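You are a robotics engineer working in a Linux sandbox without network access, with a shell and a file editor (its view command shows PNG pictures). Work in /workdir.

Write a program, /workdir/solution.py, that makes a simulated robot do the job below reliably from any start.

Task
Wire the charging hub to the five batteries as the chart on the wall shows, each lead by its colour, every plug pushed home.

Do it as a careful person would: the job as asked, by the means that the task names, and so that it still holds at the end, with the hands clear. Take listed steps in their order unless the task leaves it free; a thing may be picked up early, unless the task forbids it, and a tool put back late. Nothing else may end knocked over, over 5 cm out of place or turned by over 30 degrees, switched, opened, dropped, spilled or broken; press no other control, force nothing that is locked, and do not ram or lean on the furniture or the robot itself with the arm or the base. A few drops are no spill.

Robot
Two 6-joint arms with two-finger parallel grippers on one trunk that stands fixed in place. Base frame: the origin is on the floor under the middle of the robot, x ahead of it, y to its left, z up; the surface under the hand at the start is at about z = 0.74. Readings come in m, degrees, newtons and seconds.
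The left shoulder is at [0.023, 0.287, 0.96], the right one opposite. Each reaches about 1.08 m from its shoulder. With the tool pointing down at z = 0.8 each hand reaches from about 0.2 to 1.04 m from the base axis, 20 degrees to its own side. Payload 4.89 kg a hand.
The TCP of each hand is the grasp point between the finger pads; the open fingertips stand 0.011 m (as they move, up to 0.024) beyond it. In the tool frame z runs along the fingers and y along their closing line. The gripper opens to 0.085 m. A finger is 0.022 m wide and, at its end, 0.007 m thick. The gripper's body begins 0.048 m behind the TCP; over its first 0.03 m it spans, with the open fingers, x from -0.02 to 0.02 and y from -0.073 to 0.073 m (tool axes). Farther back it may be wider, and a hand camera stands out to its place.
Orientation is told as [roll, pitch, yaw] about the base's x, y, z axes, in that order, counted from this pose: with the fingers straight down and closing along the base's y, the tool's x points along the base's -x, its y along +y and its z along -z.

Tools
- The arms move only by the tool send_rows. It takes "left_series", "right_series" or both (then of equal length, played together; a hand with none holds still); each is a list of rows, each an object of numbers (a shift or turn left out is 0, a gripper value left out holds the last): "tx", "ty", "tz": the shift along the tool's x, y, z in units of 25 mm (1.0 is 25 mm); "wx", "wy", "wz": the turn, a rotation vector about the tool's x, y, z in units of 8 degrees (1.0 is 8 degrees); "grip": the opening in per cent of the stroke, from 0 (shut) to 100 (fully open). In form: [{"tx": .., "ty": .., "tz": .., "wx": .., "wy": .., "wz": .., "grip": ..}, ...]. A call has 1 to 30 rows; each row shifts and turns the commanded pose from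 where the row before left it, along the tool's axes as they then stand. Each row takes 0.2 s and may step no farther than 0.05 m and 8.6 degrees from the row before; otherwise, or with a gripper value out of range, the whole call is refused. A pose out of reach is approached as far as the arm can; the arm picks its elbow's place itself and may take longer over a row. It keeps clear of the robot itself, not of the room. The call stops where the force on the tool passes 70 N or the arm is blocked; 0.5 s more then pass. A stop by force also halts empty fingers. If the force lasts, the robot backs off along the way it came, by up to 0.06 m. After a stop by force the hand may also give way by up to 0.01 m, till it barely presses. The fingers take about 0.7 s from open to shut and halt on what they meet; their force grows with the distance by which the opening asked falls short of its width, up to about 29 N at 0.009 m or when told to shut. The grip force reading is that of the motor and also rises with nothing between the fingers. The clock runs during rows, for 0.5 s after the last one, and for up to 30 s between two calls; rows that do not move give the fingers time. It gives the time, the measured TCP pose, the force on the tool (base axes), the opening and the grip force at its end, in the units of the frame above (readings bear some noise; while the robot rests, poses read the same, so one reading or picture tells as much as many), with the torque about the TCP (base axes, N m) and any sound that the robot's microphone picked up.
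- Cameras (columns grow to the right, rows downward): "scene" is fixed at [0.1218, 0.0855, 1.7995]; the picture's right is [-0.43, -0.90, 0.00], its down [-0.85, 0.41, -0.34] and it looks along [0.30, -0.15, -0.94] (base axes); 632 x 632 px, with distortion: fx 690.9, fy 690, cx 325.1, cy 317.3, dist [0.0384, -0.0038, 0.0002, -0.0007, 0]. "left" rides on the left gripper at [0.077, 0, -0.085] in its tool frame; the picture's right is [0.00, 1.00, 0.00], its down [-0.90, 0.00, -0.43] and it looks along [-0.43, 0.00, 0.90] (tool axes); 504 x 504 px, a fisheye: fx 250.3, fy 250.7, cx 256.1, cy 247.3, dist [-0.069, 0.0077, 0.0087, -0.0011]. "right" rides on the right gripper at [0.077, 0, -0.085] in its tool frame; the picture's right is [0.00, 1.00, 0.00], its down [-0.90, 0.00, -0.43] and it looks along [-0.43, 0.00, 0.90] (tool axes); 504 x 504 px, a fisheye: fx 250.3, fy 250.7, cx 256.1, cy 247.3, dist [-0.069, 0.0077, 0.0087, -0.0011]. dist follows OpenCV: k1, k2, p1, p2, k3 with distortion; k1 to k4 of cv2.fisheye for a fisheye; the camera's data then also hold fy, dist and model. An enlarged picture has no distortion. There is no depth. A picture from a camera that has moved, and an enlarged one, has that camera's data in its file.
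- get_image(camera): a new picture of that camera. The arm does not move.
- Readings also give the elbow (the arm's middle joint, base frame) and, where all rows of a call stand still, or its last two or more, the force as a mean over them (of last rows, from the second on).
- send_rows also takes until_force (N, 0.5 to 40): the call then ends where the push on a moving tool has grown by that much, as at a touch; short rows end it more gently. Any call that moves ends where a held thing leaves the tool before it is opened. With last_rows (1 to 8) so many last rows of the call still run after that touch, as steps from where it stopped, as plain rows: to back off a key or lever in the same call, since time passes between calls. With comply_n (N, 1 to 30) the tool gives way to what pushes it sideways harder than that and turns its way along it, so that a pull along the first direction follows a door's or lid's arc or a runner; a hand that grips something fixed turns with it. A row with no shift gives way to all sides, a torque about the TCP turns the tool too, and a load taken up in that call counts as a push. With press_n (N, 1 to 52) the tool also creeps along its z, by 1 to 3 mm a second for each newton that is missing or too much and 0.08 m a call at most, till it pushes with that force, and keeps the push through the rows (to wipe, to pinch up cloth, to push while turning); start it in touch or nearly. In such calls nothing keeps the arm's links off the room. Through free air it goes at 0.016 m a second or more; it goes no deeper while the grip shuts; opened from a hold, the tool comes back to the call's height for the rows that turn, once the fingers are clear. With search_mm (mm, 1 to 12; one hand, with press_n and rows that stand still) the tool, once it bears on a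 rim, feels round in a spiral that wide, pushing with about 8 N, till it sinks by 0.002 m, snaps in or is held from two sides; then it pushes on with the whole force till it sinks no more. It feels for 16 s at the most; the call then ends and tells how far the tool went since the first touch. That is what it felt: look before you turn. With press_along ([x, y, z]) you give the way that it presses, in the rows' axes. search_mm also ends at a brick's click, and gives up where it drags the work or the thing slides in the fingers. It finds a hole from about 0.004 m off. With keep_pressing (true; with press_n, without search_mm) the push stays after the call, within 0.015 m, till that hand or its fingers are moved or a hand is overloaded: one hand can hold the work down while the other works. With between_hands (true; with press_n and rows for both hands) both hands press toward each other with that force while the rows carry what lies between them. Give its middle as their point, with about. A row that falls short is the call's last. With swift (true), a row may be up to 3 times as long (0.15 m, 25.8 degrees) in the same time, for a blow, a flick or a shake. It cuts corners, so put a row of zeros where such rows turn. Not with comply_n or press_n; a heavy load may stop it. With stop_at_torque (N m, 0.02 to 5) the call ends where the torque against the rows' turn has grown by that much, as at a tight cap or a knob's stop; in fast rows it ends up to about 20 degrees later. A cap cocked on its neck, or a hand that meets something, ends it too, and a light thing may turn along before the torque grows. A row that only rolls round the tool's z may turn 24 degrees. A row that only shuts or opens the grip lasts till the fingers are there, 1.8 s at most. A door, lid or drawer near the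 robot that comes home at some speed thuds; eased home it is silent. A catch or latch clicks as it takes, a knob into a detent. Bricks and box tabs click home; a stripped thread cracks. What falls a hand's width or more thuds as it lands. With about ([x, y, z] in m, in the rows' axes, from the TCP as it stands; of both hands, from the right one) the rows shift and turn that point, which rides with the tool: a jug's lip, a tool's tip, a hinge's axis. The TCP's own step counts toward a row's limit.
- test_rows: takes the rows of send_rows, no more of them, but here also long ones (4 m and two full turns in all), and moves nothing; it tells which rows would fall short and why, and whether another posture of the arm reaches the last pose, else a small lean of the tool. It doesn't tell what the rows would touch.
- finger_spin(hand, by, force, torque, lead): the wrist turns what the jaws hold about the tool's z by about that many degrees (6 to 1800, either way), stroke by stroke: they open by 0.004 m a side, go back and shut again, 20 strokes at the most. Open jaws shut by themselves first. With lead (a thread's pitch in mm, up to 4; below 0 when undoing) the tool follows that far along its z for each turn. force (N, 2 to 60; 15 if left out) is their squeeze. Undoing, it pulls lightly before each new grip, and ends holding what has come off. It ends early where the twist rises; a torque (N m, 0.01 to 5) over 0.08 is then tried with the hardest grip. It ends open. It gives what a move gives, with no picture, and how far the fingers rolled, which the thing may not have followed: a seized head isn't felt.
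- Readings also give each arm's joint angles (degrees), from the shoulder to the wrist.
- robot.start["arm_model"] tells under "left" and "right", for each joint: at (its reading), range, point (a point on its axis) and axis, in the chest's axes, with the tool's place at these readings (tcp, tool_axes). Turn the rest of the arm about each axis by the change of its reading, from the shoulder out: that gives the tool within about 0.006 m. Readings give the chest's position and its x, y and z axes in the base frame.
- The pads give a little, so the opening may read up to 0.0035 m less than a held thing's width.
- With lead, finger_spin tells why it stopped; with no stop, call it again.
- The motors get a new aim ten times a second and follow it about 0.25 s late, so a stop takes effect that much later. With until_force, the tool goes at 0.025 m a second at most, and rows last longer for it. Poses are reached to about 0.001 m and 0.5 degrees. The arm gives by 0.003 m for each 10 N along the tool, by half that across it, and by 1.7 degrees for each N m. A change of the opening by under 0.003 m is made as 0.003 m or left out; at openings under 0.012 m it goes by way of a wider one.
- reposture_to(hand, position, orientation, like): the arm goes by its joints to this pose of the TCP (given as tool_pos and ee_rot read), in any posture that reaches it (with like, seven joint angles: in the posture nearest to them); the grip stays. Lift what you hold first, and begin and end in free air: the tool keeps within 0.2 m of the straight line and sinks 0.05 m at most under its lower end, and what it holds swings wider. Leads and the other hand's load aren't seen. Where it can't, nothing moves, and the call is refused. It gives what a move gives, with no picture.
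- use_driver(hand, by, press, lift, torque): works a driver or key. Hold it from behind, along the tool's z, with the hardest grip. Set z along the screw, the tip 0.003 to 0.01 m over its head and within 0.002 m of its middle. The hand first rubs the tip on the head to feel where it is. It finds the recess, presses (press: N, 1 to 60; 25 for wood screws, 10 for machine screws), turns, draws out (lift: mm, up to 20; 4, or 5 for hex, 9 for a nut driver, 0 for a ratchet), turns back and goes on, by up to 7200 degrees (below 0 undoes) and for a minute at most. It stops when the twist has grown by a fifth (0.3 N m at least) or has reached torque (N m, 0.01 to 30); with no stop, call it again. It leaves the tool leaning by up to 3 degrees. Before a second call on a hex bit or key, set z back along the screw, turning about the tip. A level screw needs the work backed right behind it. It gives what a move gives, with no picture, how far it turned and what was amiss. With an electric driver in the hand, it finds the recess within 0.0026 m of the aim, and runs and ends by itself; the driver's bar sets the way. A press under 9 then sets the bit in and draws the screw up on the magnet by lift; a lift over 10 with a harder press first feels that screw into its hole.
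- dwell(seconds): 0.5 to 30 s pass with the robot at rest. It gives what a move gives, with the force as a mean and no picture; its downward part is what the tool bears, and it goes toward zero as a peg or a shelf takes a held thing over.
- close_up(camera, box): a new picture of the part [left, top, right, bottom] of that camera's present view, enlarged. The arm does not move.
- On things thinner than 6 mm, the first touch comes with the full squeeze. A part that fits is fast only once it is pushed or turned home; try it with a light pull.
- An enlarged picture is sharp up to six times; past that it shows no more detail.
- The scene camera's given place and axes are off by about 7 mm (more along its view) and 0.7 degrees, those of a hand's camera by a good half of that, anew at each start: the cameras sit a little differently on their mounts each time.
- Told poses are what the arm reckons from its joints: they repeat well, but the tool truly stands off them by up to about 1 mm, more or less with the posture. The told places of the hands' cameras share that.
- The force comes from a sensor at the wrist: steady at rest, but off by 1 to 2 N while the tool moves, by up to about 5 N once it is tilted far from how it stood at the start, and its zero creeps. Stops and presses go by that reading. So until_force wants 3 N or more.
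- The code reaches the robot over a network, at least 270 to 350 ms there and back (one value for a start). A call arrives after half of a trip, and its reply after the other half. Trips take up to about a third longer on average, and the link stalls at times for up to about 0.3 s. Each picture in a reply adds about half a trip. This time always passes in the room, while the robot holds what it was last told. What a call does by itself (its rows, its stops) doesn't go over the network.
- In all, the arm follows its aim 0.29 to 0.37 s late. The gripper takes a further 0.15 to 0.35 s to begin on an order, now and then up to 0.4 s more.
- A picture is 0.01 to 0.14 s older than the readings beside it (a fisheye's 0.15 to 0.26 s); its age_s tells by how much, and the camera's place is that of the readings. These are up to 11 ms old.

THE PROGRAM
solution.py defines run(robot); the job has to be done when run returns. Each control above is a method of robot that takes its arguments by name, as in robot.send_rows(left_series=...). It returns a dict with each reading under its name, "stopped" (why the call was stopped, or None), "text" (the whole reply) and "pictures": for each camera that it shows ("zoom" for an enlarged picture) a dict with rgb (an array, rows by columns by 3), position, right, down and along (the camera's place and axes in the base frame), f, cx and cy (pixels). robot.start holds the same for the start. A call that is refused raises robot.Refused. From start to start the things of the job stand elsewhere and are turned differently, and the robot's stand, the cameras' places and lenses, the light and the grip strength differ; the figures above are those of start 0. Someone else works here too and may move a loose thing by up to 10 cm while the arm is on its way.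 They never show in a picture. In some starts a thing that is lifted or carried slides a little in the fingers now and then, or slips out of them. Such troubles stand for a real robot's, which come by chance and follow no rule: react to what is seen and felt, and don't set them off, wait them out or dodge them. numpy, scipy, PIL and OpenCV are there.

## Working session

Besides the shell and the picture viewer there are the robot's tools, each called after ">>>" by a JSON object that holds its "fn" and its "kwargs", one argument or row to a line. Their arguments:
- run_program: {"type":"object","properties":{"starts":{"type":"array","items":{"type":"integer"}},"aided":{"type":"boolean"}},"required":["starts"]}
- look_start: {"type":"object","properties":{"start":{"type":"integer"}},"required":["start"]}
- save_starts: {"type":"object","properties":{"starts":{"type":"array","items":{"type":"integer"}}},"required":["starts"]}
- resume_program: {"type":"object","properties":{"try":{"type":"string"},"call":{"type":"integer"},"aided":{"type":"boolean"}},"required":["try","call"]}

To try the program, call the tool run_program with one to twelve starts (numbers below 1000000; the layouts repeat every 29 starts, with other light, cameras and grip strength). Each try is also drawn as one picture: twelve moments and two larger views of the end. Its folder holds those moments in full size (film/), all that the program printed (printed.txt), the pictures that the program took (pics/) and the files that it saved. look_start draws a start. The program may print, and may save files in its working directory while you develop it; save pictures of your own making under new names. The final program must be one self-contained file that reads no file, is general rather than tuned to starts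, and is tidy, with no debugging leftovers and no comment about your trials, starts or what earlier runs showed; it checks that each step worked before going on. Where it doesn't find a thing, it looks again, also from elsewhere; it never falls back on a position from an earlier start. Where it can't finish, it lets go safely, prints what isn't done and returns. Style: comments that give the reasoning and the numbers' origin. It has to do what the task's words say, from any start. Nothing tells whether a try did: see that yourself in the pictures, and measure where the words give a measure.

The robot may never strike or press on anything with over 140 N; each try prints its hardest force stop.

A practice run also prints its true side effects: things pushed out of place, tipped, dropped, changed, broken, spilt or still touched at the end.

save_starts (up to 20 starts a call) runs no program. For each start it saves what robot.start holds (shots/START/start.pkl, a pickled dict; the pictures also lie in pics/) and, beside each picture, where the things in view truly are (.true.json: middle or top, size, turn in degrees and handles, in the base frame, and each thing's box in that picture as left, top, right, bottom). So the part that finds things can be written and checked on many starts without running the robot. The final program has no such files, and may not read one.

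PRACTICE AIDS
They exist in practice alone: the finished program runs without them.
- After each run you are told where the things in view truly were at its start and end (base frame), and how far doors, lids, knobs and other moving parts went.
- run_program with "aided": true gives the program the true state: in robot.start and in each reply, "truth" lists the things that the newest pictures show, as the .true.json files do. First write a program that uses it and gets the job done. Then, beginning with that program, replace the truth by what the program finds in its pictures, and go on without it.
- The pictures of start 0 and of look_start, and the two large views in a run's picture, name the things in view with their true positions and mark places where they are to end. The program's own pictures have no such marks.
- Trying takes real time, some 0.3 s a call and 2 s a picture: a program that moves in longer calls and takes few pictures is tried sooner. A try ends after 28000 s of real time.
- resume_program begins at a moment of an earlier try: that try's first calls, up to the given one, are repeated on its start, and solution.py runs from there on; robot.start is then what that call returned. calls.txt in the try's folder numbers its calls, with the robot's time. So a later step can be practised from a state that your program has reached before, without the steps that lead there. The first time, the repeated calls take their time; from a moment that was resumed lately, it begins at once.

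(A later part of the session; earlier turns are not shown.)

>>> {"fn": "run_program", "kwargs": {
  "starts": [0]
}}

```text
start 0: the program ran to its end; ended at 98 s after 282 calls; force stops 0; side effects: none; picture: runs/008_start0/film.png
truly, at the start (base frame, m): red lead middle [0.41, 0.037, 0.742]; red wide plug middle [0.384, 0.31, 0.744], turned 6.0 degrees; red small plug middle [0.437, -0.235, 0.744], turned -174.0 degrees; blue lead middle [0.302, -0.145, 0.742]; blue wide plug middle [0.299, 0.129, 0.744], turned 0.0 degrees; blue small plug middle [0.302, -0.417, 0.744], turned -180.0 degrees; yellow lead middle [0.429, -0.079, 0.743]; yellow wide plug middle [0.415, 0.191, 0.744], turned 8.0 degrees; yellow small plug middle [0.426, -0.35, 0.744], turned -179.0 degrees; green lead middle [0.373, -0.151, 0.742]; green wide plug middle [0.346, 0.122, 0.744], turned 6.0 degrees; green small plug middle [0.401, -0.422, 0.744], turned -174.0 degrees; orange lead middle [0.312, 0.085, 0.743]; orange wide plug middle [0.326, 0.359, 0.744], turned -3.0 degrees; orange small plug middle [0.266, -0.181, 0.745], turned 157.0 degrees
truly, at the end (base frame, m): red lead middle [0.41, 0.037, 0.742]; red wide plug middle [0.384, 0.31, 0.744], turned 6.0 degrees; red small plug middle [0.437, -0.235, 0.744], turned -174.0 degrees; blue lead middle [0.302, -0.145, 0.742]; blue wide plug middle [0.299, 0.129, 0.744], turned 0.0 degrees; blue small plug middle [0.302, -0.417, 0.744], turned -180.0 degrees; yellow lead middle [0.429, -0.079, 0.743]; yellow wide plug middle [0.415, 0.191, 0.744], turned 8.0 degrees; yellow small plug middle [0.426, -0.35, 0.744], turned -179.0 degrees; green lead middle [0.373, -0.151, 0.742]; green wide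 plug middle [0.346, 0.122, 0.744], turned 6.0 degrees; green small plug middle [0.401, -0.422, 0.744], turned -174.0 degrees; orange lead middle [0.312, 0.085, 0.743]; orange wide plug middle [0.326, 0.359, 0.744], turned -3.0 degrees; orange small plug middle [0.266, -0.181, 0.745], turned 157.0 degrees
m would meet the other arm; short by 0.049 m and 0.0 degrees; no clear posture reaches the last pose from here; it does with the tool turned by [-15.0, 0.0, -3.0] degrees about the base axes)')
('j', 'left hand would fall short: row 1, 2 (row 1: the arm would meet the other arm; short by 0.03 m and 1.0 degrees; no clear posture reaches the last pose from here; it does with the tool turned by [-15.0, 0.0, -3.0] degrees about the base axes)')
('k', 'right hand would fall short: row 2 (row 2: the arm would meet the other arm; short by 0.038 m and 0.0 degrees; no clear posture reaches the last pose from here; it does with the tool turned by [11.0, 10.0, 2.0] degrees about the base axes)')
('l', 'right hand would fall short: row 1, 2 (row 1: the arm would meet the other arm; short by 0.15 m and 25.0 degrees; no clear posture reaches the last pose from here; it does with the tool turned by [11.0, 10.0, 2.0] degrees about the base axes)')
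('m', 'right hand would fall short: row 1, 2 (row 1: the arm would meet the other arm; short by 0.038 m and 8.0 degrees; another posture of the arm reaches the last pose)')
('n', 'right hand would fall short: row 1, 2 (row 1: the arm would meet the other arm; short by 0.234 m and 36.0 degrees; no clear posture reaches the last pose from here)')
('o', "right hand would fall short: row 2 (row 2: the arm would meet the robot's body; short by 0.049 m and 0.0 degrees; no clear posture reaches the last pose from here)")
('p', "right hand would fall short: row 2 (row 2: the arm would meet the robot's body; short by 0.047 m and 0.0 degrees; no clear posture reaches the last pose from here; it does with the tool turned by [0.0, 15.0, -3.0] degrees about the base axes)")
('q', "right hand would fall short: row 1, 2 (row 1: the arm would meet the robot's body; short by 0.022 m and 5.0 degrees; another posture of the arm reaches the last pose)")
('r', "right hand would fall short: row 2 (row 2: the arm would meet the robot's body; short by 0.099 m and 0.0 degrees; another posture of the arm reaches the last pose)")
('s', "right hand would fall short: row 1, 2 (row 1: the arm would meet the robot's body; short by 0.107 m and 22.0 degrees; no clear posture reaches the last pose from here; it does with the tool turned by [0.0, 30.0, -5.0] degrees about the base axes)")
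('t', "right hand would fall short: row 1, 2 (row 1: the arm would meet the robot's body; short by 0.148 m and 31.0 degrees; no clear posture reaches the last pose from here)")
```

```bash
cd /workdir; R=$(ls -d runs/* | tail -1); grep -a -v -E "^(go|dwell)" $R/printed.txt | head -37| cut -c1-700
```

```text
{'stopped': None, 'text': "left hand would fall short: row 2 (row 2: the arm would meet the robot's body; short by 0.023 m and 0.0 degrees; no clear posture reaches the last pose from here; it does with the tool turned by [-11.0, 11.0, -1.0] degrees about the base axes)", 'left hand would fall short': "row 2 (row 2: the arm would meet the robot's body; short by 0.023 m and 0.0 degrees; no clear posture reaches the last pose from here; it does with the tool turned by [-11.0, 11.0, -1.0] degrees about the base axes)", 'pictures': {}}
{'stopped': None, 'text': "left hand would fall short: row 2 (row 2: the arm would meet the robot's body; short by 0.016 m and 0.0 degrees; no clear posture reaches the last pose from here; it does with the tool turned by [-11.0, 11.0, 0.0] degrees about the base axes)", 'left hand would fall short': "row 2 (row 2: the arm would meet the robot's body; short by 0.016 m and 0.0 degrees; no clear posture reaches the last pose from here; it does with the tool turned by [-11.0, 11.0, 0.0] degrees about the base axes)", 'pictures': {}}
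left yaw 90 lean 10 ys [0.5, 0.42, 0.35, 0.28, 0.21, 0.14, 0.07, 0.0, -0.1, -0.2]
0.4 a a a a a a a a a a 
0.36 a a a a a a a a a a 
0.32 b b a a a a a a a a 
0.28 c d d a a a a a a a 
0.24 e e d b a a a a a a 
0.2 f f f g g g g g g h 
left yaw 90 lean 0 ys [0.5, 0.42, 0.35, 0.28, 0.21, 0.14, 0.07, 0.0, -0.1, -0.2]
0.4 a a a a a a a a a a 
0.36 a a a a a a a a a a 
0.32 b b b a a a a a a a 
0.28 d d d b a a a a a a 
0.24 c e c d a a a a a a 
0.2 f f f f g g g g g h 
left yaw 0 lean 10 ys [0.5, 0.42, 0.35, 0.28, 0.21, 0.14, 0.07, 0.0, -0.1, -0.2]
0.4 a a a a a a a a a a 
0.36 b b b a a a a a a a 
0.32 d c d b a a a a a a 
0.28 c e c e b a a a a a 
0.24 e e e e b a a a a i 
0.2 e e e e d a a a a j 
right yaw 90 lean 10 ys [0.45, 0.38, 0.3, 0.2, 0.1, 0.0]
0.4 a a a a a a 
0.36 a a a a a a 
0.32 k a a a a a 
0.28 l l m a a a 
0.24 l l l a a a 
0.2 n n n o o o 
right yaw -90 lean 10 ys [-0.5, -0.42, -0.35, -0.28, -0.21, -0.14, -0.07, -0.0, 0.1, 0.2]
0.4 a a a a a a a a a a 
0.36 a a a a a a a a a a 
0.32 p p a a a a a a a a 
0.28 q r r a a a a a a a 
0.24 s q q p a a a a a l 
0.2 t t t o o o o o o n 
```

```bash
cd /workdir; ls; ls dev v runs; cat dev/explib.py; echo ------; cat /tmp/st.py; echo -----; cat /tmp/ba.py
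```

```text
dev
montage.py
pics
runs
shots
solution.py
start0
v
dev:
e1.py
e2.py
e3.py
e4.py
e5.py
e6.py
explib.py
mont.py
stations.pkl

runs:
003_start0
004_start0
005_start0
006_start0
007_start0
008_start0

v:
a.png
b.png
m0.png
m1.png
m2.png
m3.png
m4.png
import numpy as np, cv2, pickle, time
from scipy.spatial.transform import Rotation as Rot
np.set_printoptions(precision=4,suppress=True,linewidth=200)
R0=np.diag([-1.,1,-1])
def rpy(r,p,y): return Rot.from_euler('xyz',[r,p,y],degrees=True).as_matrix()@R0
class X:
    def __init__(s,robot):
        s.r=robot; s.last=robot.start; s.n=0
    def pose(s,h):
        return np.array(s.last[h+'_tool_pos']), rpy(*s.last[h+'_ee_rot'])
    def rows(s,p0,Ra,p1,Rb,step=0.04,ang=7.5,grip=None,n=None):
        rv=Rot.from_matrix(Ra.T@Rb).as_rotvec()
        if n is None: n=max(1,int(np.ceil(max(np.linalg.norm(p1-p0)/step,np.degrees(np.linalg.norm(rv))/ang))))
        out=[];R=Ra
        for i in range(n):
            t=R.T@(p1-p0)/n/0.025; w=np.degrees(rv)/n/8
            row=dict(tx=t[0],ty=t[1],tz=t[2],wx=w[0],wy=w[1],wz=w[2])
            row={k:float(v) for k,v in row.items()}
            if grip is not None: row['grip']=float(grip)
            out.append(row); R=R@Rot.from_rotvec(rv/n).as_matrix()
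        return out
    def go(s,h,p,R=None,grip=None,step=0.04,n=None,**kw):
        p0,Ra=s.pose(h)
        if R is None: R=Ra
        rows=s.rows(p0,Ra,np.array(p,float),R,grip=grip,step=step,n=n)
        for i in range(0,len(rows),30):
            t0=time.time()
            s.last=s.r.send_rows(**{h+'_series':rows[i:i+30]},**kw)
        s.show(h,f'go {np.array(p)} real {time.time()-t0:.1f}')
        return s.last
    def show(s,h,tag=''):
        L=s.last
        print(tag,'t',L['t'],L[h+'_tool_pos'],L[h+'_ee_rot'],'F',L[h+'_contact_force'],'M',L[h+'_moment'],'w',L[h+'_gripper_width'],L[h+'_grip_force'],L['stopped'],list(L.get('pictures',{})))
    def save(s,name,pic):
        pickle.dump(dict(pic=pic,state={k:v for k,v in s.last.items() if k not in('pictures',)}),open(name+'.pkl','wb'))
        cv2.imwrite(name+'.png',pic['rgb'][...,::-1])
    def img(s,cam,name):
        r=s.r.get_image(camera=cam); s.save(name,r['pictures'][cam]); return r['pictures'][cam]
    def zoom(s,cam,box,name):
        r=s.r.close_up(camera=cam,box=[int(b) for b in box]); p=r['pictures']['zoom']; s.save(name,p); return p
def proj(c,P):
    P=np.atleast_2d(P)-c['position']
    q=np.stack([P@c['right'],P@c['down'],P@c['along']],-1)
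    x=q[:,:2]/q[:,2:]; r=np.linalg.norm(x,axis=1); m=c.get('model'); d=c.get('dist')
    if m=='fisheye':
        rr=np.linalg.norm(q[:,:2],axis=1); th=np.arctan2(rr,q[:,2])
        td=th*(1+d[0]*th**2+d[1]*th**4+d[2]*th**6+d[3]*th**8); x=q[:,:2]*(td/np.maximum(rr,1e-12))[:,None]
    elif m=='radial':
        r2=r*r; k=1+d[0]*r2+d[1]*r2**2+d[4]*r2**3; a,b=x[:,0],x[:,1]
        x=np.stack([a*k+2*d[2]*a*b+d[3]*(r2+2*a*a), b*k+d[2]*(r2+2*b*b)+2*d[3]*a*b],-1)
    return x*[c['f'],c.get('fy',c['f'])]+[c['cx'],c['cy']]
def ray(c,uv):
    x=(np.atleast_2d(np.array(uv,float))-[c['cx'],c['cy']])/[c['f'],c.get('fy',c['f'])]
    m=c.get('model'); d=c.get('dist')
    if m=='fisheye':
        td=np.linalg.norm(x,axis=1); th=td.copy()
        for _ in range(10): th=td/(1+d[0]*th**2+d[1]*th**4+d[2]*th**6+d[3]*th**8)
        q=np.column_stack([x/np.maximum(td,1e-12)[:,None]*np.sin(th)[:,None],np.cos(th)])
    elif m=='radial':
        q=cv2.undistortPoints(x.reshape(-1,1,2),np.eye(3),np.array(d)).reshape(-1,2); q=np.column_stack([q,np.ones(len(q))])
    else: q=np.column_stack([x,np.ones(len(x))])
    v=q@np.array([c['right'],c['down'],c['along']]); return v/np.linalg.norm(v,axis=1)[:,None]
def hit(c,uv,n,d):
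    v=ray(c,uv); n=np.array(n,float); t=(d-c['position']@n)/(v@n); return c['position']+v*t[:,None]
def ortho(c,o,ex,ey,w,h,res):
    # picture of the plane o+a*ex+b*ey, a in +-w/2 (columns), b in +-h/2 (rows)
    a=(np.arange(int(w/res))-(int(w/res)-1)/2)*res; b=(np.arange(int(h/res))-(int(h/res)-1)/2)*res
    P=np.array(o)+a[None,:,None]*np.array(ex)+b[:,None,None]*np.array(ey)
    uv=proj(c,P.reshape(-1,3)).reshape(len(b),len(a),2).astype(np.float32)
    return cv2.remap(c['rgb'],uv[...,0],uv[...,1],cv2.INTER_CUBIC)
def ld(f): return pickle.load(open(f,'rb'))['pic']
def zoomat(x,h,P,half,name):
    p,R=x.pose(h); c=dict(position=p+R@[0.077,0,-0.085],right=R@[0,1,0],down=R@[-0.9028,0,-0.43],along=R@[-0.43,0,0.9028],f=250.3,fy=250.7,cx=256.1,cy=247.3,dist=[-0.069, 0.0077, 0.0087, -0.0011],model='fisheye')
    u=proj(c,P)[0]; u=np.clip(u,half,504-half)
    return x.zoom(h,[u[0]-half,u[1]-half,u[0]+half,u[1]+half],name)
def dw(x,h,t=0.5):
    x.last=x.r.dwell(seconds=t); x.show(h,'dwell')
def grip(x,h,g):
    x.last=x.r.send_rows(**{h+'_series':[dict(grip=g)]}); x.show(h,f'grip {g}')
CAL0={'left':np.r_[np.array([4.7497,0.158,-5.4939])/1000,np.radians([0.0161,0.0233,-0.0529])],'right':np.r_[np.array([-0.8214,0.3965,-3.07])/1000,np.radians([-0.2015,0.4768,-0.1963])]}
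def fix(c,e):
    A=np.array([c['right'],c['down'],c['along']]); c=dict(c); c['position']=c['position']+A.T@e[:3]
    c['right'],c['down'],c['along']=Rot.from_rotvec(e[3:6]).as_matrix().T@A; return c
def grid(im,res,step=0.01):
    im=np.ascontiguousarray(im); h,w=im.shape[:2]; n=step/res
    for i in range(-40,41):
        x=int(round((w-1)/2+i*n)); y=int(round((h-1)/2+i*n))
        if 0<=x<w: cv2.line(im,(x,0),(x,8 if i%5 else 20),(255,255,0),1); cv2.line(im,(x,h//2-3),(x,h//2+3),(255,255,0),1)
        if 0<=y<h: cv2.line(im,(0,y),(8 if i%5 else 20,y),(255,255,0),1); cv2.line(im,(w//2-3,y),(w//2+3,y),(255,255,0),1)
    return im
------
import sys,json; sys.path.insert(0,'/workdir/dev')
from explib import *
def coarse(c,kind):
    res=0.002; top=0.802 if kind=='hub' else 0.824
    o=np.array([0.55,0,top]); im=ortho(c,o,[0,-1,0],[-1,0,0],1.3,0.5,res).astype(np.float32)+4
    lum=np.log(im.mean(2)); warm=np.log(im[...,0]/im[...,2])
    W,H=(0.26,0.09) if kind=='hub' else (0.30,0.08)
    a=(np.arange(int(W/res))-(int(W/res)-1)/2)*res; b=(np.arange(int(H/res))-(int(H/res)-1)/2)*res
    A,B=np.meshgrid(a,b)
    if kind=='hub':
        m=(abs(A)<0.11)&(abs(B)<0.025); tl=-1.0*m; tw=-1.0*m
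    else:
        m=(abs(A)<0.133)&(abs(B)<0.021); cell=abs((A+0.028)%0.056-0.028)<0.021
        tl=np.where(m,np.where(cell,0.5,-1.0),0); tw=-1.0*m
    s=sum(cv2.matchTemplate(f,cv2.GaussianBlur(t.astype(np.float32),(0,0),1.5),cv2.TM_CCOEFF_NORMED) for f,t in((lum,tl),(warm,tw)))/2
    j,i=np.unravel_index(s.argmax(),s.shape)
    s2=s.copy(); s2[max(0,j-15):j+15,max(0,i-40):i+40]=0
    return np.array([o[0]-(j-(s.shape[0]-1)/2)*res-(0.025 if kind=='hub' else 0.021),-(i-(s.shape[1]-1)/2)*res]),s.max(),s2.max()
out={}
for s in range(29):
    S=pickle.load(open(f'/workdir/shots/{s}/start.pkl','rb'))['pictures']
    h,a,a2=coarse(S['left'],'hub'); r,b,b2=coarse(S['right'],'rack')
    th={}
    for c in ['scene','left','right']:
        for t in json.load(open(f'/workdir/shots/{s}/pics/000_{c}.true.json'))['things']: th[t['name']]=t
    X=(h[0]+r[0])/2; Y=(h[1]+r[1]+0.31)/2; out[s]=(X,Y)
    near=[f"{n[0]}{n.split()[1][0]}:{(X-t['centre'][0])*1000:.0f}@{(t['centre'][1]-Y)*1000:.0f}" for n,t in th.items() if 'plug' in n and X-t['centre'][0]<0.07]
    print(s,h,f'{a:.2f} {a2:.2f}',r,f'{b:.2f} {b2:.2f}',(h-r),near)
pickle.dump(out,open('/workdir/dev/stations.pkl','wb'))
-----
import sys; sys.path.insert(0,'/workdir/dev')
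from explib import *
from scipy.optimize import least_squares
D='/workdir/runs/004_start0/'
res=0.0001
def tmpl(h):
    W,H=(0.020,0.012) if h=='left' else (0.017,0.011)
    a=(np.arange(int(W/res))-(int(W/res)-1)/2)*res; b=(np.arange(int(H/res))-(int(H/res)-1)/2)*res
    A,B=np.meshgrid(abs(a),abs(b))
    if h=='left': t=np.where((A<.0072)&(B<.0034),np.where((A<.0065)&(B<.0027),25,100),45)
    else: t=np.where((A<.0056)&(B<.0027),np.where((A<.0049)&(B<.002),15,75),110)
    return cv2.GaussianBlur(t.astype(np.float32),(0,0),2.5)
def find(c,P,h):
    im=ortho(c,P,[0,-1,0],[0,0,-1],0.036,0.03,res).astype(np.float32).mean(2)
    T=tmpl(h); m=cv2.matchTemplate(im,T,cv2.TM_CCOEFF_NORMED); j,i=np.unravel_index(m.argmax(),m.shape)
    if not(0<j<m.shape[0]-1 and 0<i<m.shape[1]-1): return None,0,im
    sub=lambda a,b,c_:0.5*(a-c_)/(a-2*b+c_)
    di=i+sub(*m[j,i-1:i+2])-(m.shape[1]-1)/2; dj=j+sub(*m[j-1:j+2,i])-(m.shape[0]-1)/2
    return proj(c,P+np.array([0,-di*res,-dj*res]))[0],m.max(),im
for h,P0,pitch in (('left',np.array([0.4947,0.091,0.774]),0.038),('right',np.array([0.495,-0.216,0.772]),0.056)):
    obs=[]
    for i in range(10):
        d=pickle.load(open(D+f'{h}{i}.pkl','rb')); c=d['pic']; st=d['state']
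        p=np.array(st[h+'_tool_pos']); R=rpy(*st[h+'_ee_rot'])
        print(i,p,st[h+'_ee_rot'],'cam in tool',R.T@(c['position']-p),R.T@c['along'])
        for k in range(5):
            uv,s,_=find(c,P0+[0,(2-k)*pitch,0],h)
            if s>0.85 and 30<uv[0]<474 and 20<uv[1]<484: obs.append((i,k,uv,c,s))
    def cam(c,e):
        A=np.array([c['right'],c['down'],c['along']]); c=dict(c); c['position']=c['position']+A.T@e[:3]
        c['right'],c['down'],c['along']=Rot.from_rotvec(e[3:6]).as_matrix().T@A; return c
    for sel,name in ((range(10),'all'),(range(5),'transl')):
        O=[o for o in obs if o[0] in sel]
        def f(v):
            r=[ (proj(cam(c,v[:6]),v[6+3*k:9+3*k])[0]-uv)/c['f']*np.linalg.norm(v[6+3*k:9+3*k]-c['position'])*1000 for i,k,uv,c,s in O]
            return np.concatenate(r+[v[:3]/0.004*0.1,v[3:6]/0.007*0.1])
        v0=np.concatenate([np.zeros(6)]+[P0+[0,(2-k)*pitch,0] for k in range(5)])
        s=least_squares(f,v0,x_scale=0.001)
        print(h,name,len(O),'t mm',s.x[:3]*1000,'rot',np.degrees(s.x[3:6]),'rms mm',np.sqrt(np.mean(s.fun[:-6]**2)))
        print(s.x[6:].reshape(5,3))
        if name=='all':
            r=s.fun[:-6].reshape(-1,2)
            for i in sel: print(i,[(o[1],round(float(o[4]),2),np.round(q,2).tolist()) for o,q in zip(O,r) if o[0]==i])
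```

View /workdir/start0/pics/000_scene.png

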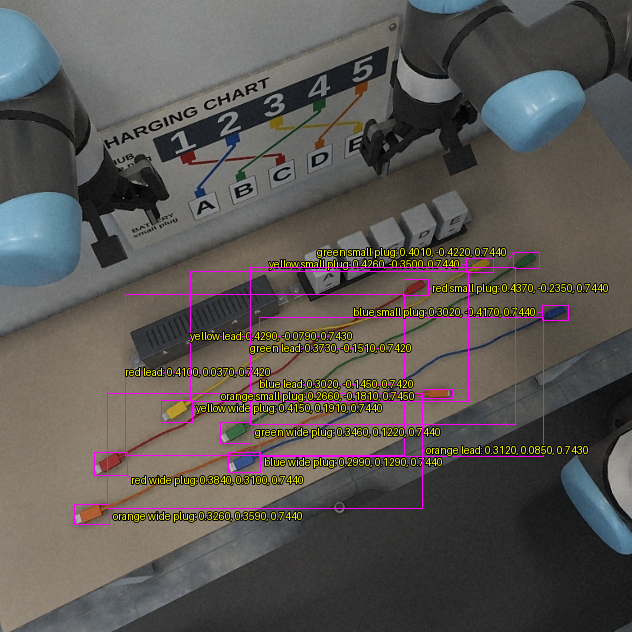

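```bash
cd /workdir; cat dev/e4.py; echo -----; cat dev/e5.py; echo ----; cat dev/mont.py; echo; ls runs/004_start0 runs/005_start0 runs/006_start0 runs/007_start0; cat shots/0/pics/000_left.true.json | head -c 2500
```

```text
def tr(x,name):
    return [ (t['centre'],t['yaw'],t['tilt']) for t in x.r.get_image(camera='scene')['truth'] if t['name']==name]
def run(robot):
    x=X(robot)
    x.go('left',[0.40,0.40,0.95],rpy(0,0,0))
    h='right'
    x.go(h,[0.40,-0.235,0.90],rpy(0,0,0),grip=10)
    x.go(h,[0.435,-0.235,0.78],rpy(0,0,0))
    x.go(h,[0.435,-0.235,0.765],rpy(0,0,0),step=0.001,until_force=3)
    zoomat(x,h,[0.437,-0.235,0.744],50,'drag0')
    for i in range(2):
        x.last=robot.send_rows(right_series=[dict(tx=0.004/0.025)]*5,press_n=4); x.show(h,'drag')
        print(x.last['text'].split('\n')[-3:])
    zoomat(x,h,x.pose(h)[0]+[0,0,-0.025],50,'drag1')
    x.go(h,x.pose(h)[0]+[0,0,0.05],rpy(0,0,0))
    zoomat(x,h,[0.41,-0.235,0.744],90,'drag2')
    # green small plug
    a=np.radians(-84); u=np.array([np.cos(a),np.sin(a),0]); g=np.array([0.401,-0.422,0.765])-0.0035*u
    x.go(h,g+[0,0,0.09],rpy(0,0,-84),grip=31)
    x.go(h,g+[0,0,0.04],rpy(0,0,-84),grip=31); dw(x,h)
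    zoomat(x,h,[0.401,-0.422,0.744],42,'pre')
    x.go(h,g,rpy(0,0,-84))
    grip(x,h,0); zoomat(x,h,[0.401,-0.422,0.744],42,'gripped')
    x.go(h,g+[0,0,0.06],rpy(0,0,-84))
    p,R=x.pose(h); zoomat(x,h,p+R@[-0.008,0,0.02],42,'lifted')
    port=np.array([0.492,-0.159,0.776]); t0=port+[-0.0265,0,0.0205]
    x.go(h,t0+[-0.05,0,0.02],rpy(0,0,0))
    x.go(h,t0+[-0.008,0,0.0],rpy(0,0,0)); dw(x,h)
    p,R=x.pose(h); zoomat(x,h,p+R@[-0.012,0,0.02],42,'standoff')
    x.img('scene','scene1')
    x.go(h,t0+[-0.002,0.002,0.002],rpy(0,0,0)); dw(x,h)
    t=time.time()
    x.last=robot.send_rows(right_series=[dict(tx=0.)]*2,press_n=22,press_along=[-1,0,0],search_mm=4); x.show(h,'search'); print(x.last['text'],time.time()-t)
    p,R=x.pose(h); zoomat(x,h,p+R@[-0.012,0,0.02],42,'home')
    dw(x,h)
    grip(x,h,22)
    x.go(h,x.pose(h)[0]+[0,0,0.04],rpy(0,0,0))
    zoomat(x,h,port+[-0.01,0,0],42,'after')
    # the wide plug of the same lead
    x.go(h,[0.40,-0.40,0.95],rpy(0,0,0))
    h='left'
    x.go(h,[0.35,0.15,0.95],rpy(0,0,0))
    r=robot.get_image(camera='left'); x.save('over',r['pictures']['left'])
    T=[t for t in r['truth'] if t['name']=='green wide plug'][0]; print(T)
    ya=T['yaw']+90; a=np.radians(ya); u=np.array([np.cos(a),np.sin(a),0]); g=np.array(T['centre'][:2]+[0.765])-0.0035*u
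    x.go(h,g+[0,0,0.04],rpy(0,0,ya),grip=36); x.go(h,g,rpy(0,0,ya)); grip(x,h,0); x.go(h,g+[0,0,0.06],rpy(0,0,ya))
    port=np.array([0.4917,0.057,0.7772]); t0=port+[-0.028,0,0.0205]
    x.go(h,t0+[-0.03,0,0.02],rpy(0,0,0))
    x.go(h,t0+[-0.003,-0.002,-0.002],rpy(0,0,0)); dw(x,h)
    t=time.time()
    x.last=robot.send_rows(left_series=[dict(tx=0.)]*2,press_n=22,press_along=[-1,0,0],search_mm=4); x.show(h,'search'); print(x.last['text'],time.time()-t)
    p,R=x.pose(h); zoomat(x,h,p+R@[-0.012,0,0.02],42,'home2')
    grip(x,h,28)
    x.go(h,x.pose(h)[0]+[0,0,0.04],rpy(0,0,0))
    x.go(h,[0.36,0.1,0.95],rpy(0,0,0),grip=100); x.img('left','over2')
    x.go(h,[0.36,0.4,0.95],rpy(0,0,0))
    x.go('right',[0.42,-0.159,0.85],rpy(0,-15,0),grip=100); zoomat(x,'right',[0.492,-0.159,0.776],60,'lamps')
    x.go('right',[0.40,-0.45,0.95],rpy(0,0,0)); x.img('scene','scene2')
-----
def tr(x,name,cam='left'):
    return [ (t['centre'],t['yaw'],t['tilt']) for t in x.r.get_image(camera=cam)['truth'] if t['name']==name]
def drag(x,h,name,P,R,tip,g,press=0.0015,d=np.array([-1.,0,0]),n=4):
    # tip: contact point in the tool frame; P: where it goes
    print('=====',name)
    p=np.array(P)-R@tip
    x.go(h,p+[0,0,0.04],R,grip=g); x.go(h,p+[0,0,0.006],R); dw(x,h); f0=np.array(x.last[h+'_mean force'])
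    x.go(h,p+[0,0,-0.012],R,step=0.001,until_force=3)
    print('touch z',(x.pose(h)[0]+R@tip)[2])
    def step(v):
        t=R.T@v/0.025
        x.last=x.r.send_rows(**{h+'_series':[dict(tx=t[0]/2,ty=t[1]/2,tz=t[2]/2)]*2+[dict(tx=0.)]*2})
        f=np.array(x.last[h+'_mean force'])-f0; print(x.pose(h)[0],f,'mu',np.hypot(f[0],f[1])/f[2])
    step(np.array([0,0,-press]))
    zoomat(x,h,P,50,name.replace(' ','_')+'0')
    for i in range(n): step(d*0.006)
    zoomat(x,h,P+d*0.02,50,name.replace(' ','_')+'1')
    x.go(h,x.pose(h)[0]+[0,0,0.06],R)
    print(name,tr(x,name,h))
def run(robot):
    x=X(robot)
    x.go('right',[0.40,-0.40,0.95],rpy(0,0,0))
    h='left'
    x.go(h,[0.35,0.25,0.88],rpy(0,0,0))
    drag(x,h,'table',np.array([0.42,0.42,0.74]),rpy(0,0,0),np.array([0,0,0.024]),10,n=2)
    drag(x,h,'blue wide plug',np.array([0.299,0.129,0.749]),rpy(0,0,0),np.array([0,0,0.024]),10)
    # roll +10: the finger at -y is lower; use roll -10 so that the finger beyond the blade (+y) is lower
    drag(x,h,'orange wide plug',np.array([0.326,0.362,0.749]),rpy(-8,0,0),np.array([0,-0.0135,0.0235]),32)
    drag(x,h,'red wide plug',np.array([0.384,0.31,0.749]),rpy(0,-20,0),np.array([0.008,0,0.024]),10)
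    drag(x,h,'table2',np.array([0.42,0.45,0.74]),rpy(0,-20,0),np.array([0.008,0,0.024]),10,n=2)
----
import sys,cv2,numpy as np
out=sys.argv[1]; cols=int(sys.argv[2]); fs=sys.argv[3:]
ims=[cv2.imread(f) for f in fs]
S=504
def fit(i,f):
    k=S/max(i.shape[:2]); i=cv2.resize(i,None,fx=k,fy=k,interpolation=cv2.INTER_AREA if k<1 else cv2.INTER_CUBIC)
    o=np.zeros((S,S,3),np.uint8); o[:i.shape[0],:i.shape[1]]=i[:S,:S]
    cv2.putText(o,f.split('/')[-1][:-4],(3,14),0,0.5,(0,255,255),1); return o
ims=[fit(i,f) for i,f in zip(ims,fs)]
while len(ims)%cols: ims.append(np.zeros_like(ims[0]))
cv2.imwrite(out,np.vstack([np.hstack(ims[i:i+cols]) for i in range(0,len(ims),cols)]))

runs/004_start0:
calls.txt
f0.pkl
f0.png
f100a.pkl
f100a.png
f100b.pkl
f100b.png
f20.pkl
f20.png
f35.pkl
f35.png
f60a.pkl
f60a.png
f60b.pkl
f60b.png
film
film.png
left0.pkl
left0.png
left0f.pkl
left0f.png
left0z.pkl
left0z.png
left1.pkl
left1.png
left2.pkl
left2.png
left3.pkl
left3.png
left4.pkl
left4.png
left5.pkl
left5.png
left6.pkl
left6.png
left7.pkl
left7.png
left8.pkl
left8.png
left9.pkl
left9.png
pics
printed.txt
right0.pkl
right0.png
right0f.pkl
right0f.png
right0z.pkl
right0z.png
right1.pkl
right1.png
right2.pkl
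right2.png
right3.pkl
right3.png
right4.pkl
right4.png
right5.pkl
right5.png
right6.pkl
right6.png
right7.pkl
right7.png
right8.pkl
right8.png
right9.pkl
right9.png
solution.py

runs/005_start0:
after.pkl
after.png
calls.txt
down.pkl
down.png
film
film.png
gripped.pkl
gripped.png
home.pkl
home.png
lifted.pkl
lifted.png
pics
pre.pkl
pre.png
printed.txt
scene1.pkl
scene1.png
side0.pkl
side0.png
side1.pkl
side1.png
side2.pkl
side2.png
side3.pkl
side3.png
side4.pkl
side4.png
solution.py
standoff.pkl
standoff.png
touch0.pkl
touch0.png
touch1.pkl
touch1.png
touch2.pkl
touch2.png
touch3.pkl
touch3.png
touch4.pkl
touch4.png
touch5.pkl
touch5.png
touch6.pkl
touch6.png
touch7.pkl
touch7.png

runs/006_start0:
after.pkl
after.png
calls.txt
drag0.pkl
drag0.png
drag1.pkl
drag1.png
drag2.pkl
drag2.png
film
film.png
gripped.pkl
gripped.png
home.pkl
home.png
home2.pkl
home2.png
lamps.pkl
lamps.png
lifted.pkl
lifted.png
over.pkl
over.png
over2.pkl
over2.png
pics
pre.pkl
pre.png
printed.txt
scene1.pkl
scene1.png
scene2.pkl
scene2.png
solution.py
standoff.pkl
standoff.png

runs/007_start0:
blue_wide_plug0.pkl
blue_wide_plug0.png
blue_wide_plug1.pkl
blue_wide_plug1.png
calls.txt
film
film.png
orange_wide_plug0.pkl
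orange_wide_plug0.png
pics
printed.txt
solution.py
table0.pkl
table0.png
table1.pkl
table1.png
{"time_s": 0.0, "things": [{"name": "red lead", "centre": [0.41, 0.037, 0.742], "corners": [[0.386, 0.287, 0.744], [0.435, -0.214, 0.744], [0.435, -0.214, 0.744], [0.386, 0.287, 0.744]], "top_z": 0.744, "box": [83, 101, 336, 148]}, {"name": "red wide plug", "centre": [0.384, 0.31, 0.744], "size": [0.017, 0.009, 0.049], "yaw": 6.0, "tilt": 90, "foot_top_z": [0.74, 0.749], "box": [330, 96, 358, 110]}, {"name": "red small plug", "centre": [0.437, -0.235, 0.744], "size": [0.013, 0.009, 0.046], "yaw": -174.0, "tilt": 90, "foot_top_z": [0.74, 0.749], "box": [69, 144, 85, 155]}, {"name": "blue lead", "centre": [0.302, -0.145, 0.742], "corners": [[0.299, 0.107, 0.744], [0.302, -0.396, 0.744], [0.302, -0.396, 0.744], [0.299, 0.107, 0.744]], "top_z": 0.744, "box": [32, 52, 230, 120]}, {"name": "blue wide plug", "centre": [0.299, 0.129, 0.744], "size": [0.017, 0.009, 0.049], "yaw": 0.0, "tilt": 90, "foot_top_z": [0.74, 0.749], "box": [229, 51, 257, 60]}, {"name": "blue small plug", "centre": [0.302, -0.417, 0.744], "size": [0.013, 0.009, 0.046], "yaw": -180.0, "tilt": 90, "foot_top_z": [0.74, 0.749], "box": [24, 109, 37, 121]}, {"name": "yellow lead", "centre": [0.429, -0.079, 0.743], "corners": [[0.419, 0.169, 0.744], [0.425, -0.328, 0.744], [0.425, -0.328, 0.744], [0.419, 0.169, 0.744]], "top_z": 0.745, "box": [49, 109, 265, 164]}, {"name": "yellow wide plug", "centre": [0.415, 0.191, 0.744], "size": [0.017, 0.009, 0.049], "yaw": 8.0, "tilt": 90, "foot_top_z": [0.74, 0.749], "box": [265, 107, 294, 119]}, {"name": "yellow small plug", "centre": [0.426, -0.35, 0.744], "size": [0.013, 0.009, 0.046], "yaw": -179.0, "tilt": 90, "foot_top_z": [0.74, 0.749], "box": [41, 150, 53, 159]}, {"name":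 "green lead", "centre": [0.373, -0.151, 0.742], "corners": [[0.348, 0.1, 0.744], [0.399, -0.401, 0.744], [0.399, -0.401, 0.744], [0.348, 0.1, 0.744]], "top_z": 0.744, "box": [35, 78, 225, 149]}, {"name": "green wide plug", "centre": [0.346, 0.122, 0.744], "size": [0.017, 0.009, 0.049], "yaw": 6.0, "tilt": 90, "foot_top_z": [0.74, 0.749], "box": [225, 72, 254, 82]}, {"name": "green small plug", "centre": [0.401, -0.422, 0.744], "size": [0.013, 0.009, 0.046], "yaw": -174.0, "tilt": 90, "foot_top_z": [0.74, 0.749], "box": [25, 146, 36, 157]}, {"name": "orange lead", "centre": [0.312, 0.085, 0.743], "corners": [[0.274, -0.162, 0.744], [0.274, -0.162, 0.744], [0.325, 0.336, 0.744], [0.325, 0.336, 0.744]], "top_z": 0.745, "box": [93, 53, 356, 97]}, {"name": "orange wide plug", "centre": 
```

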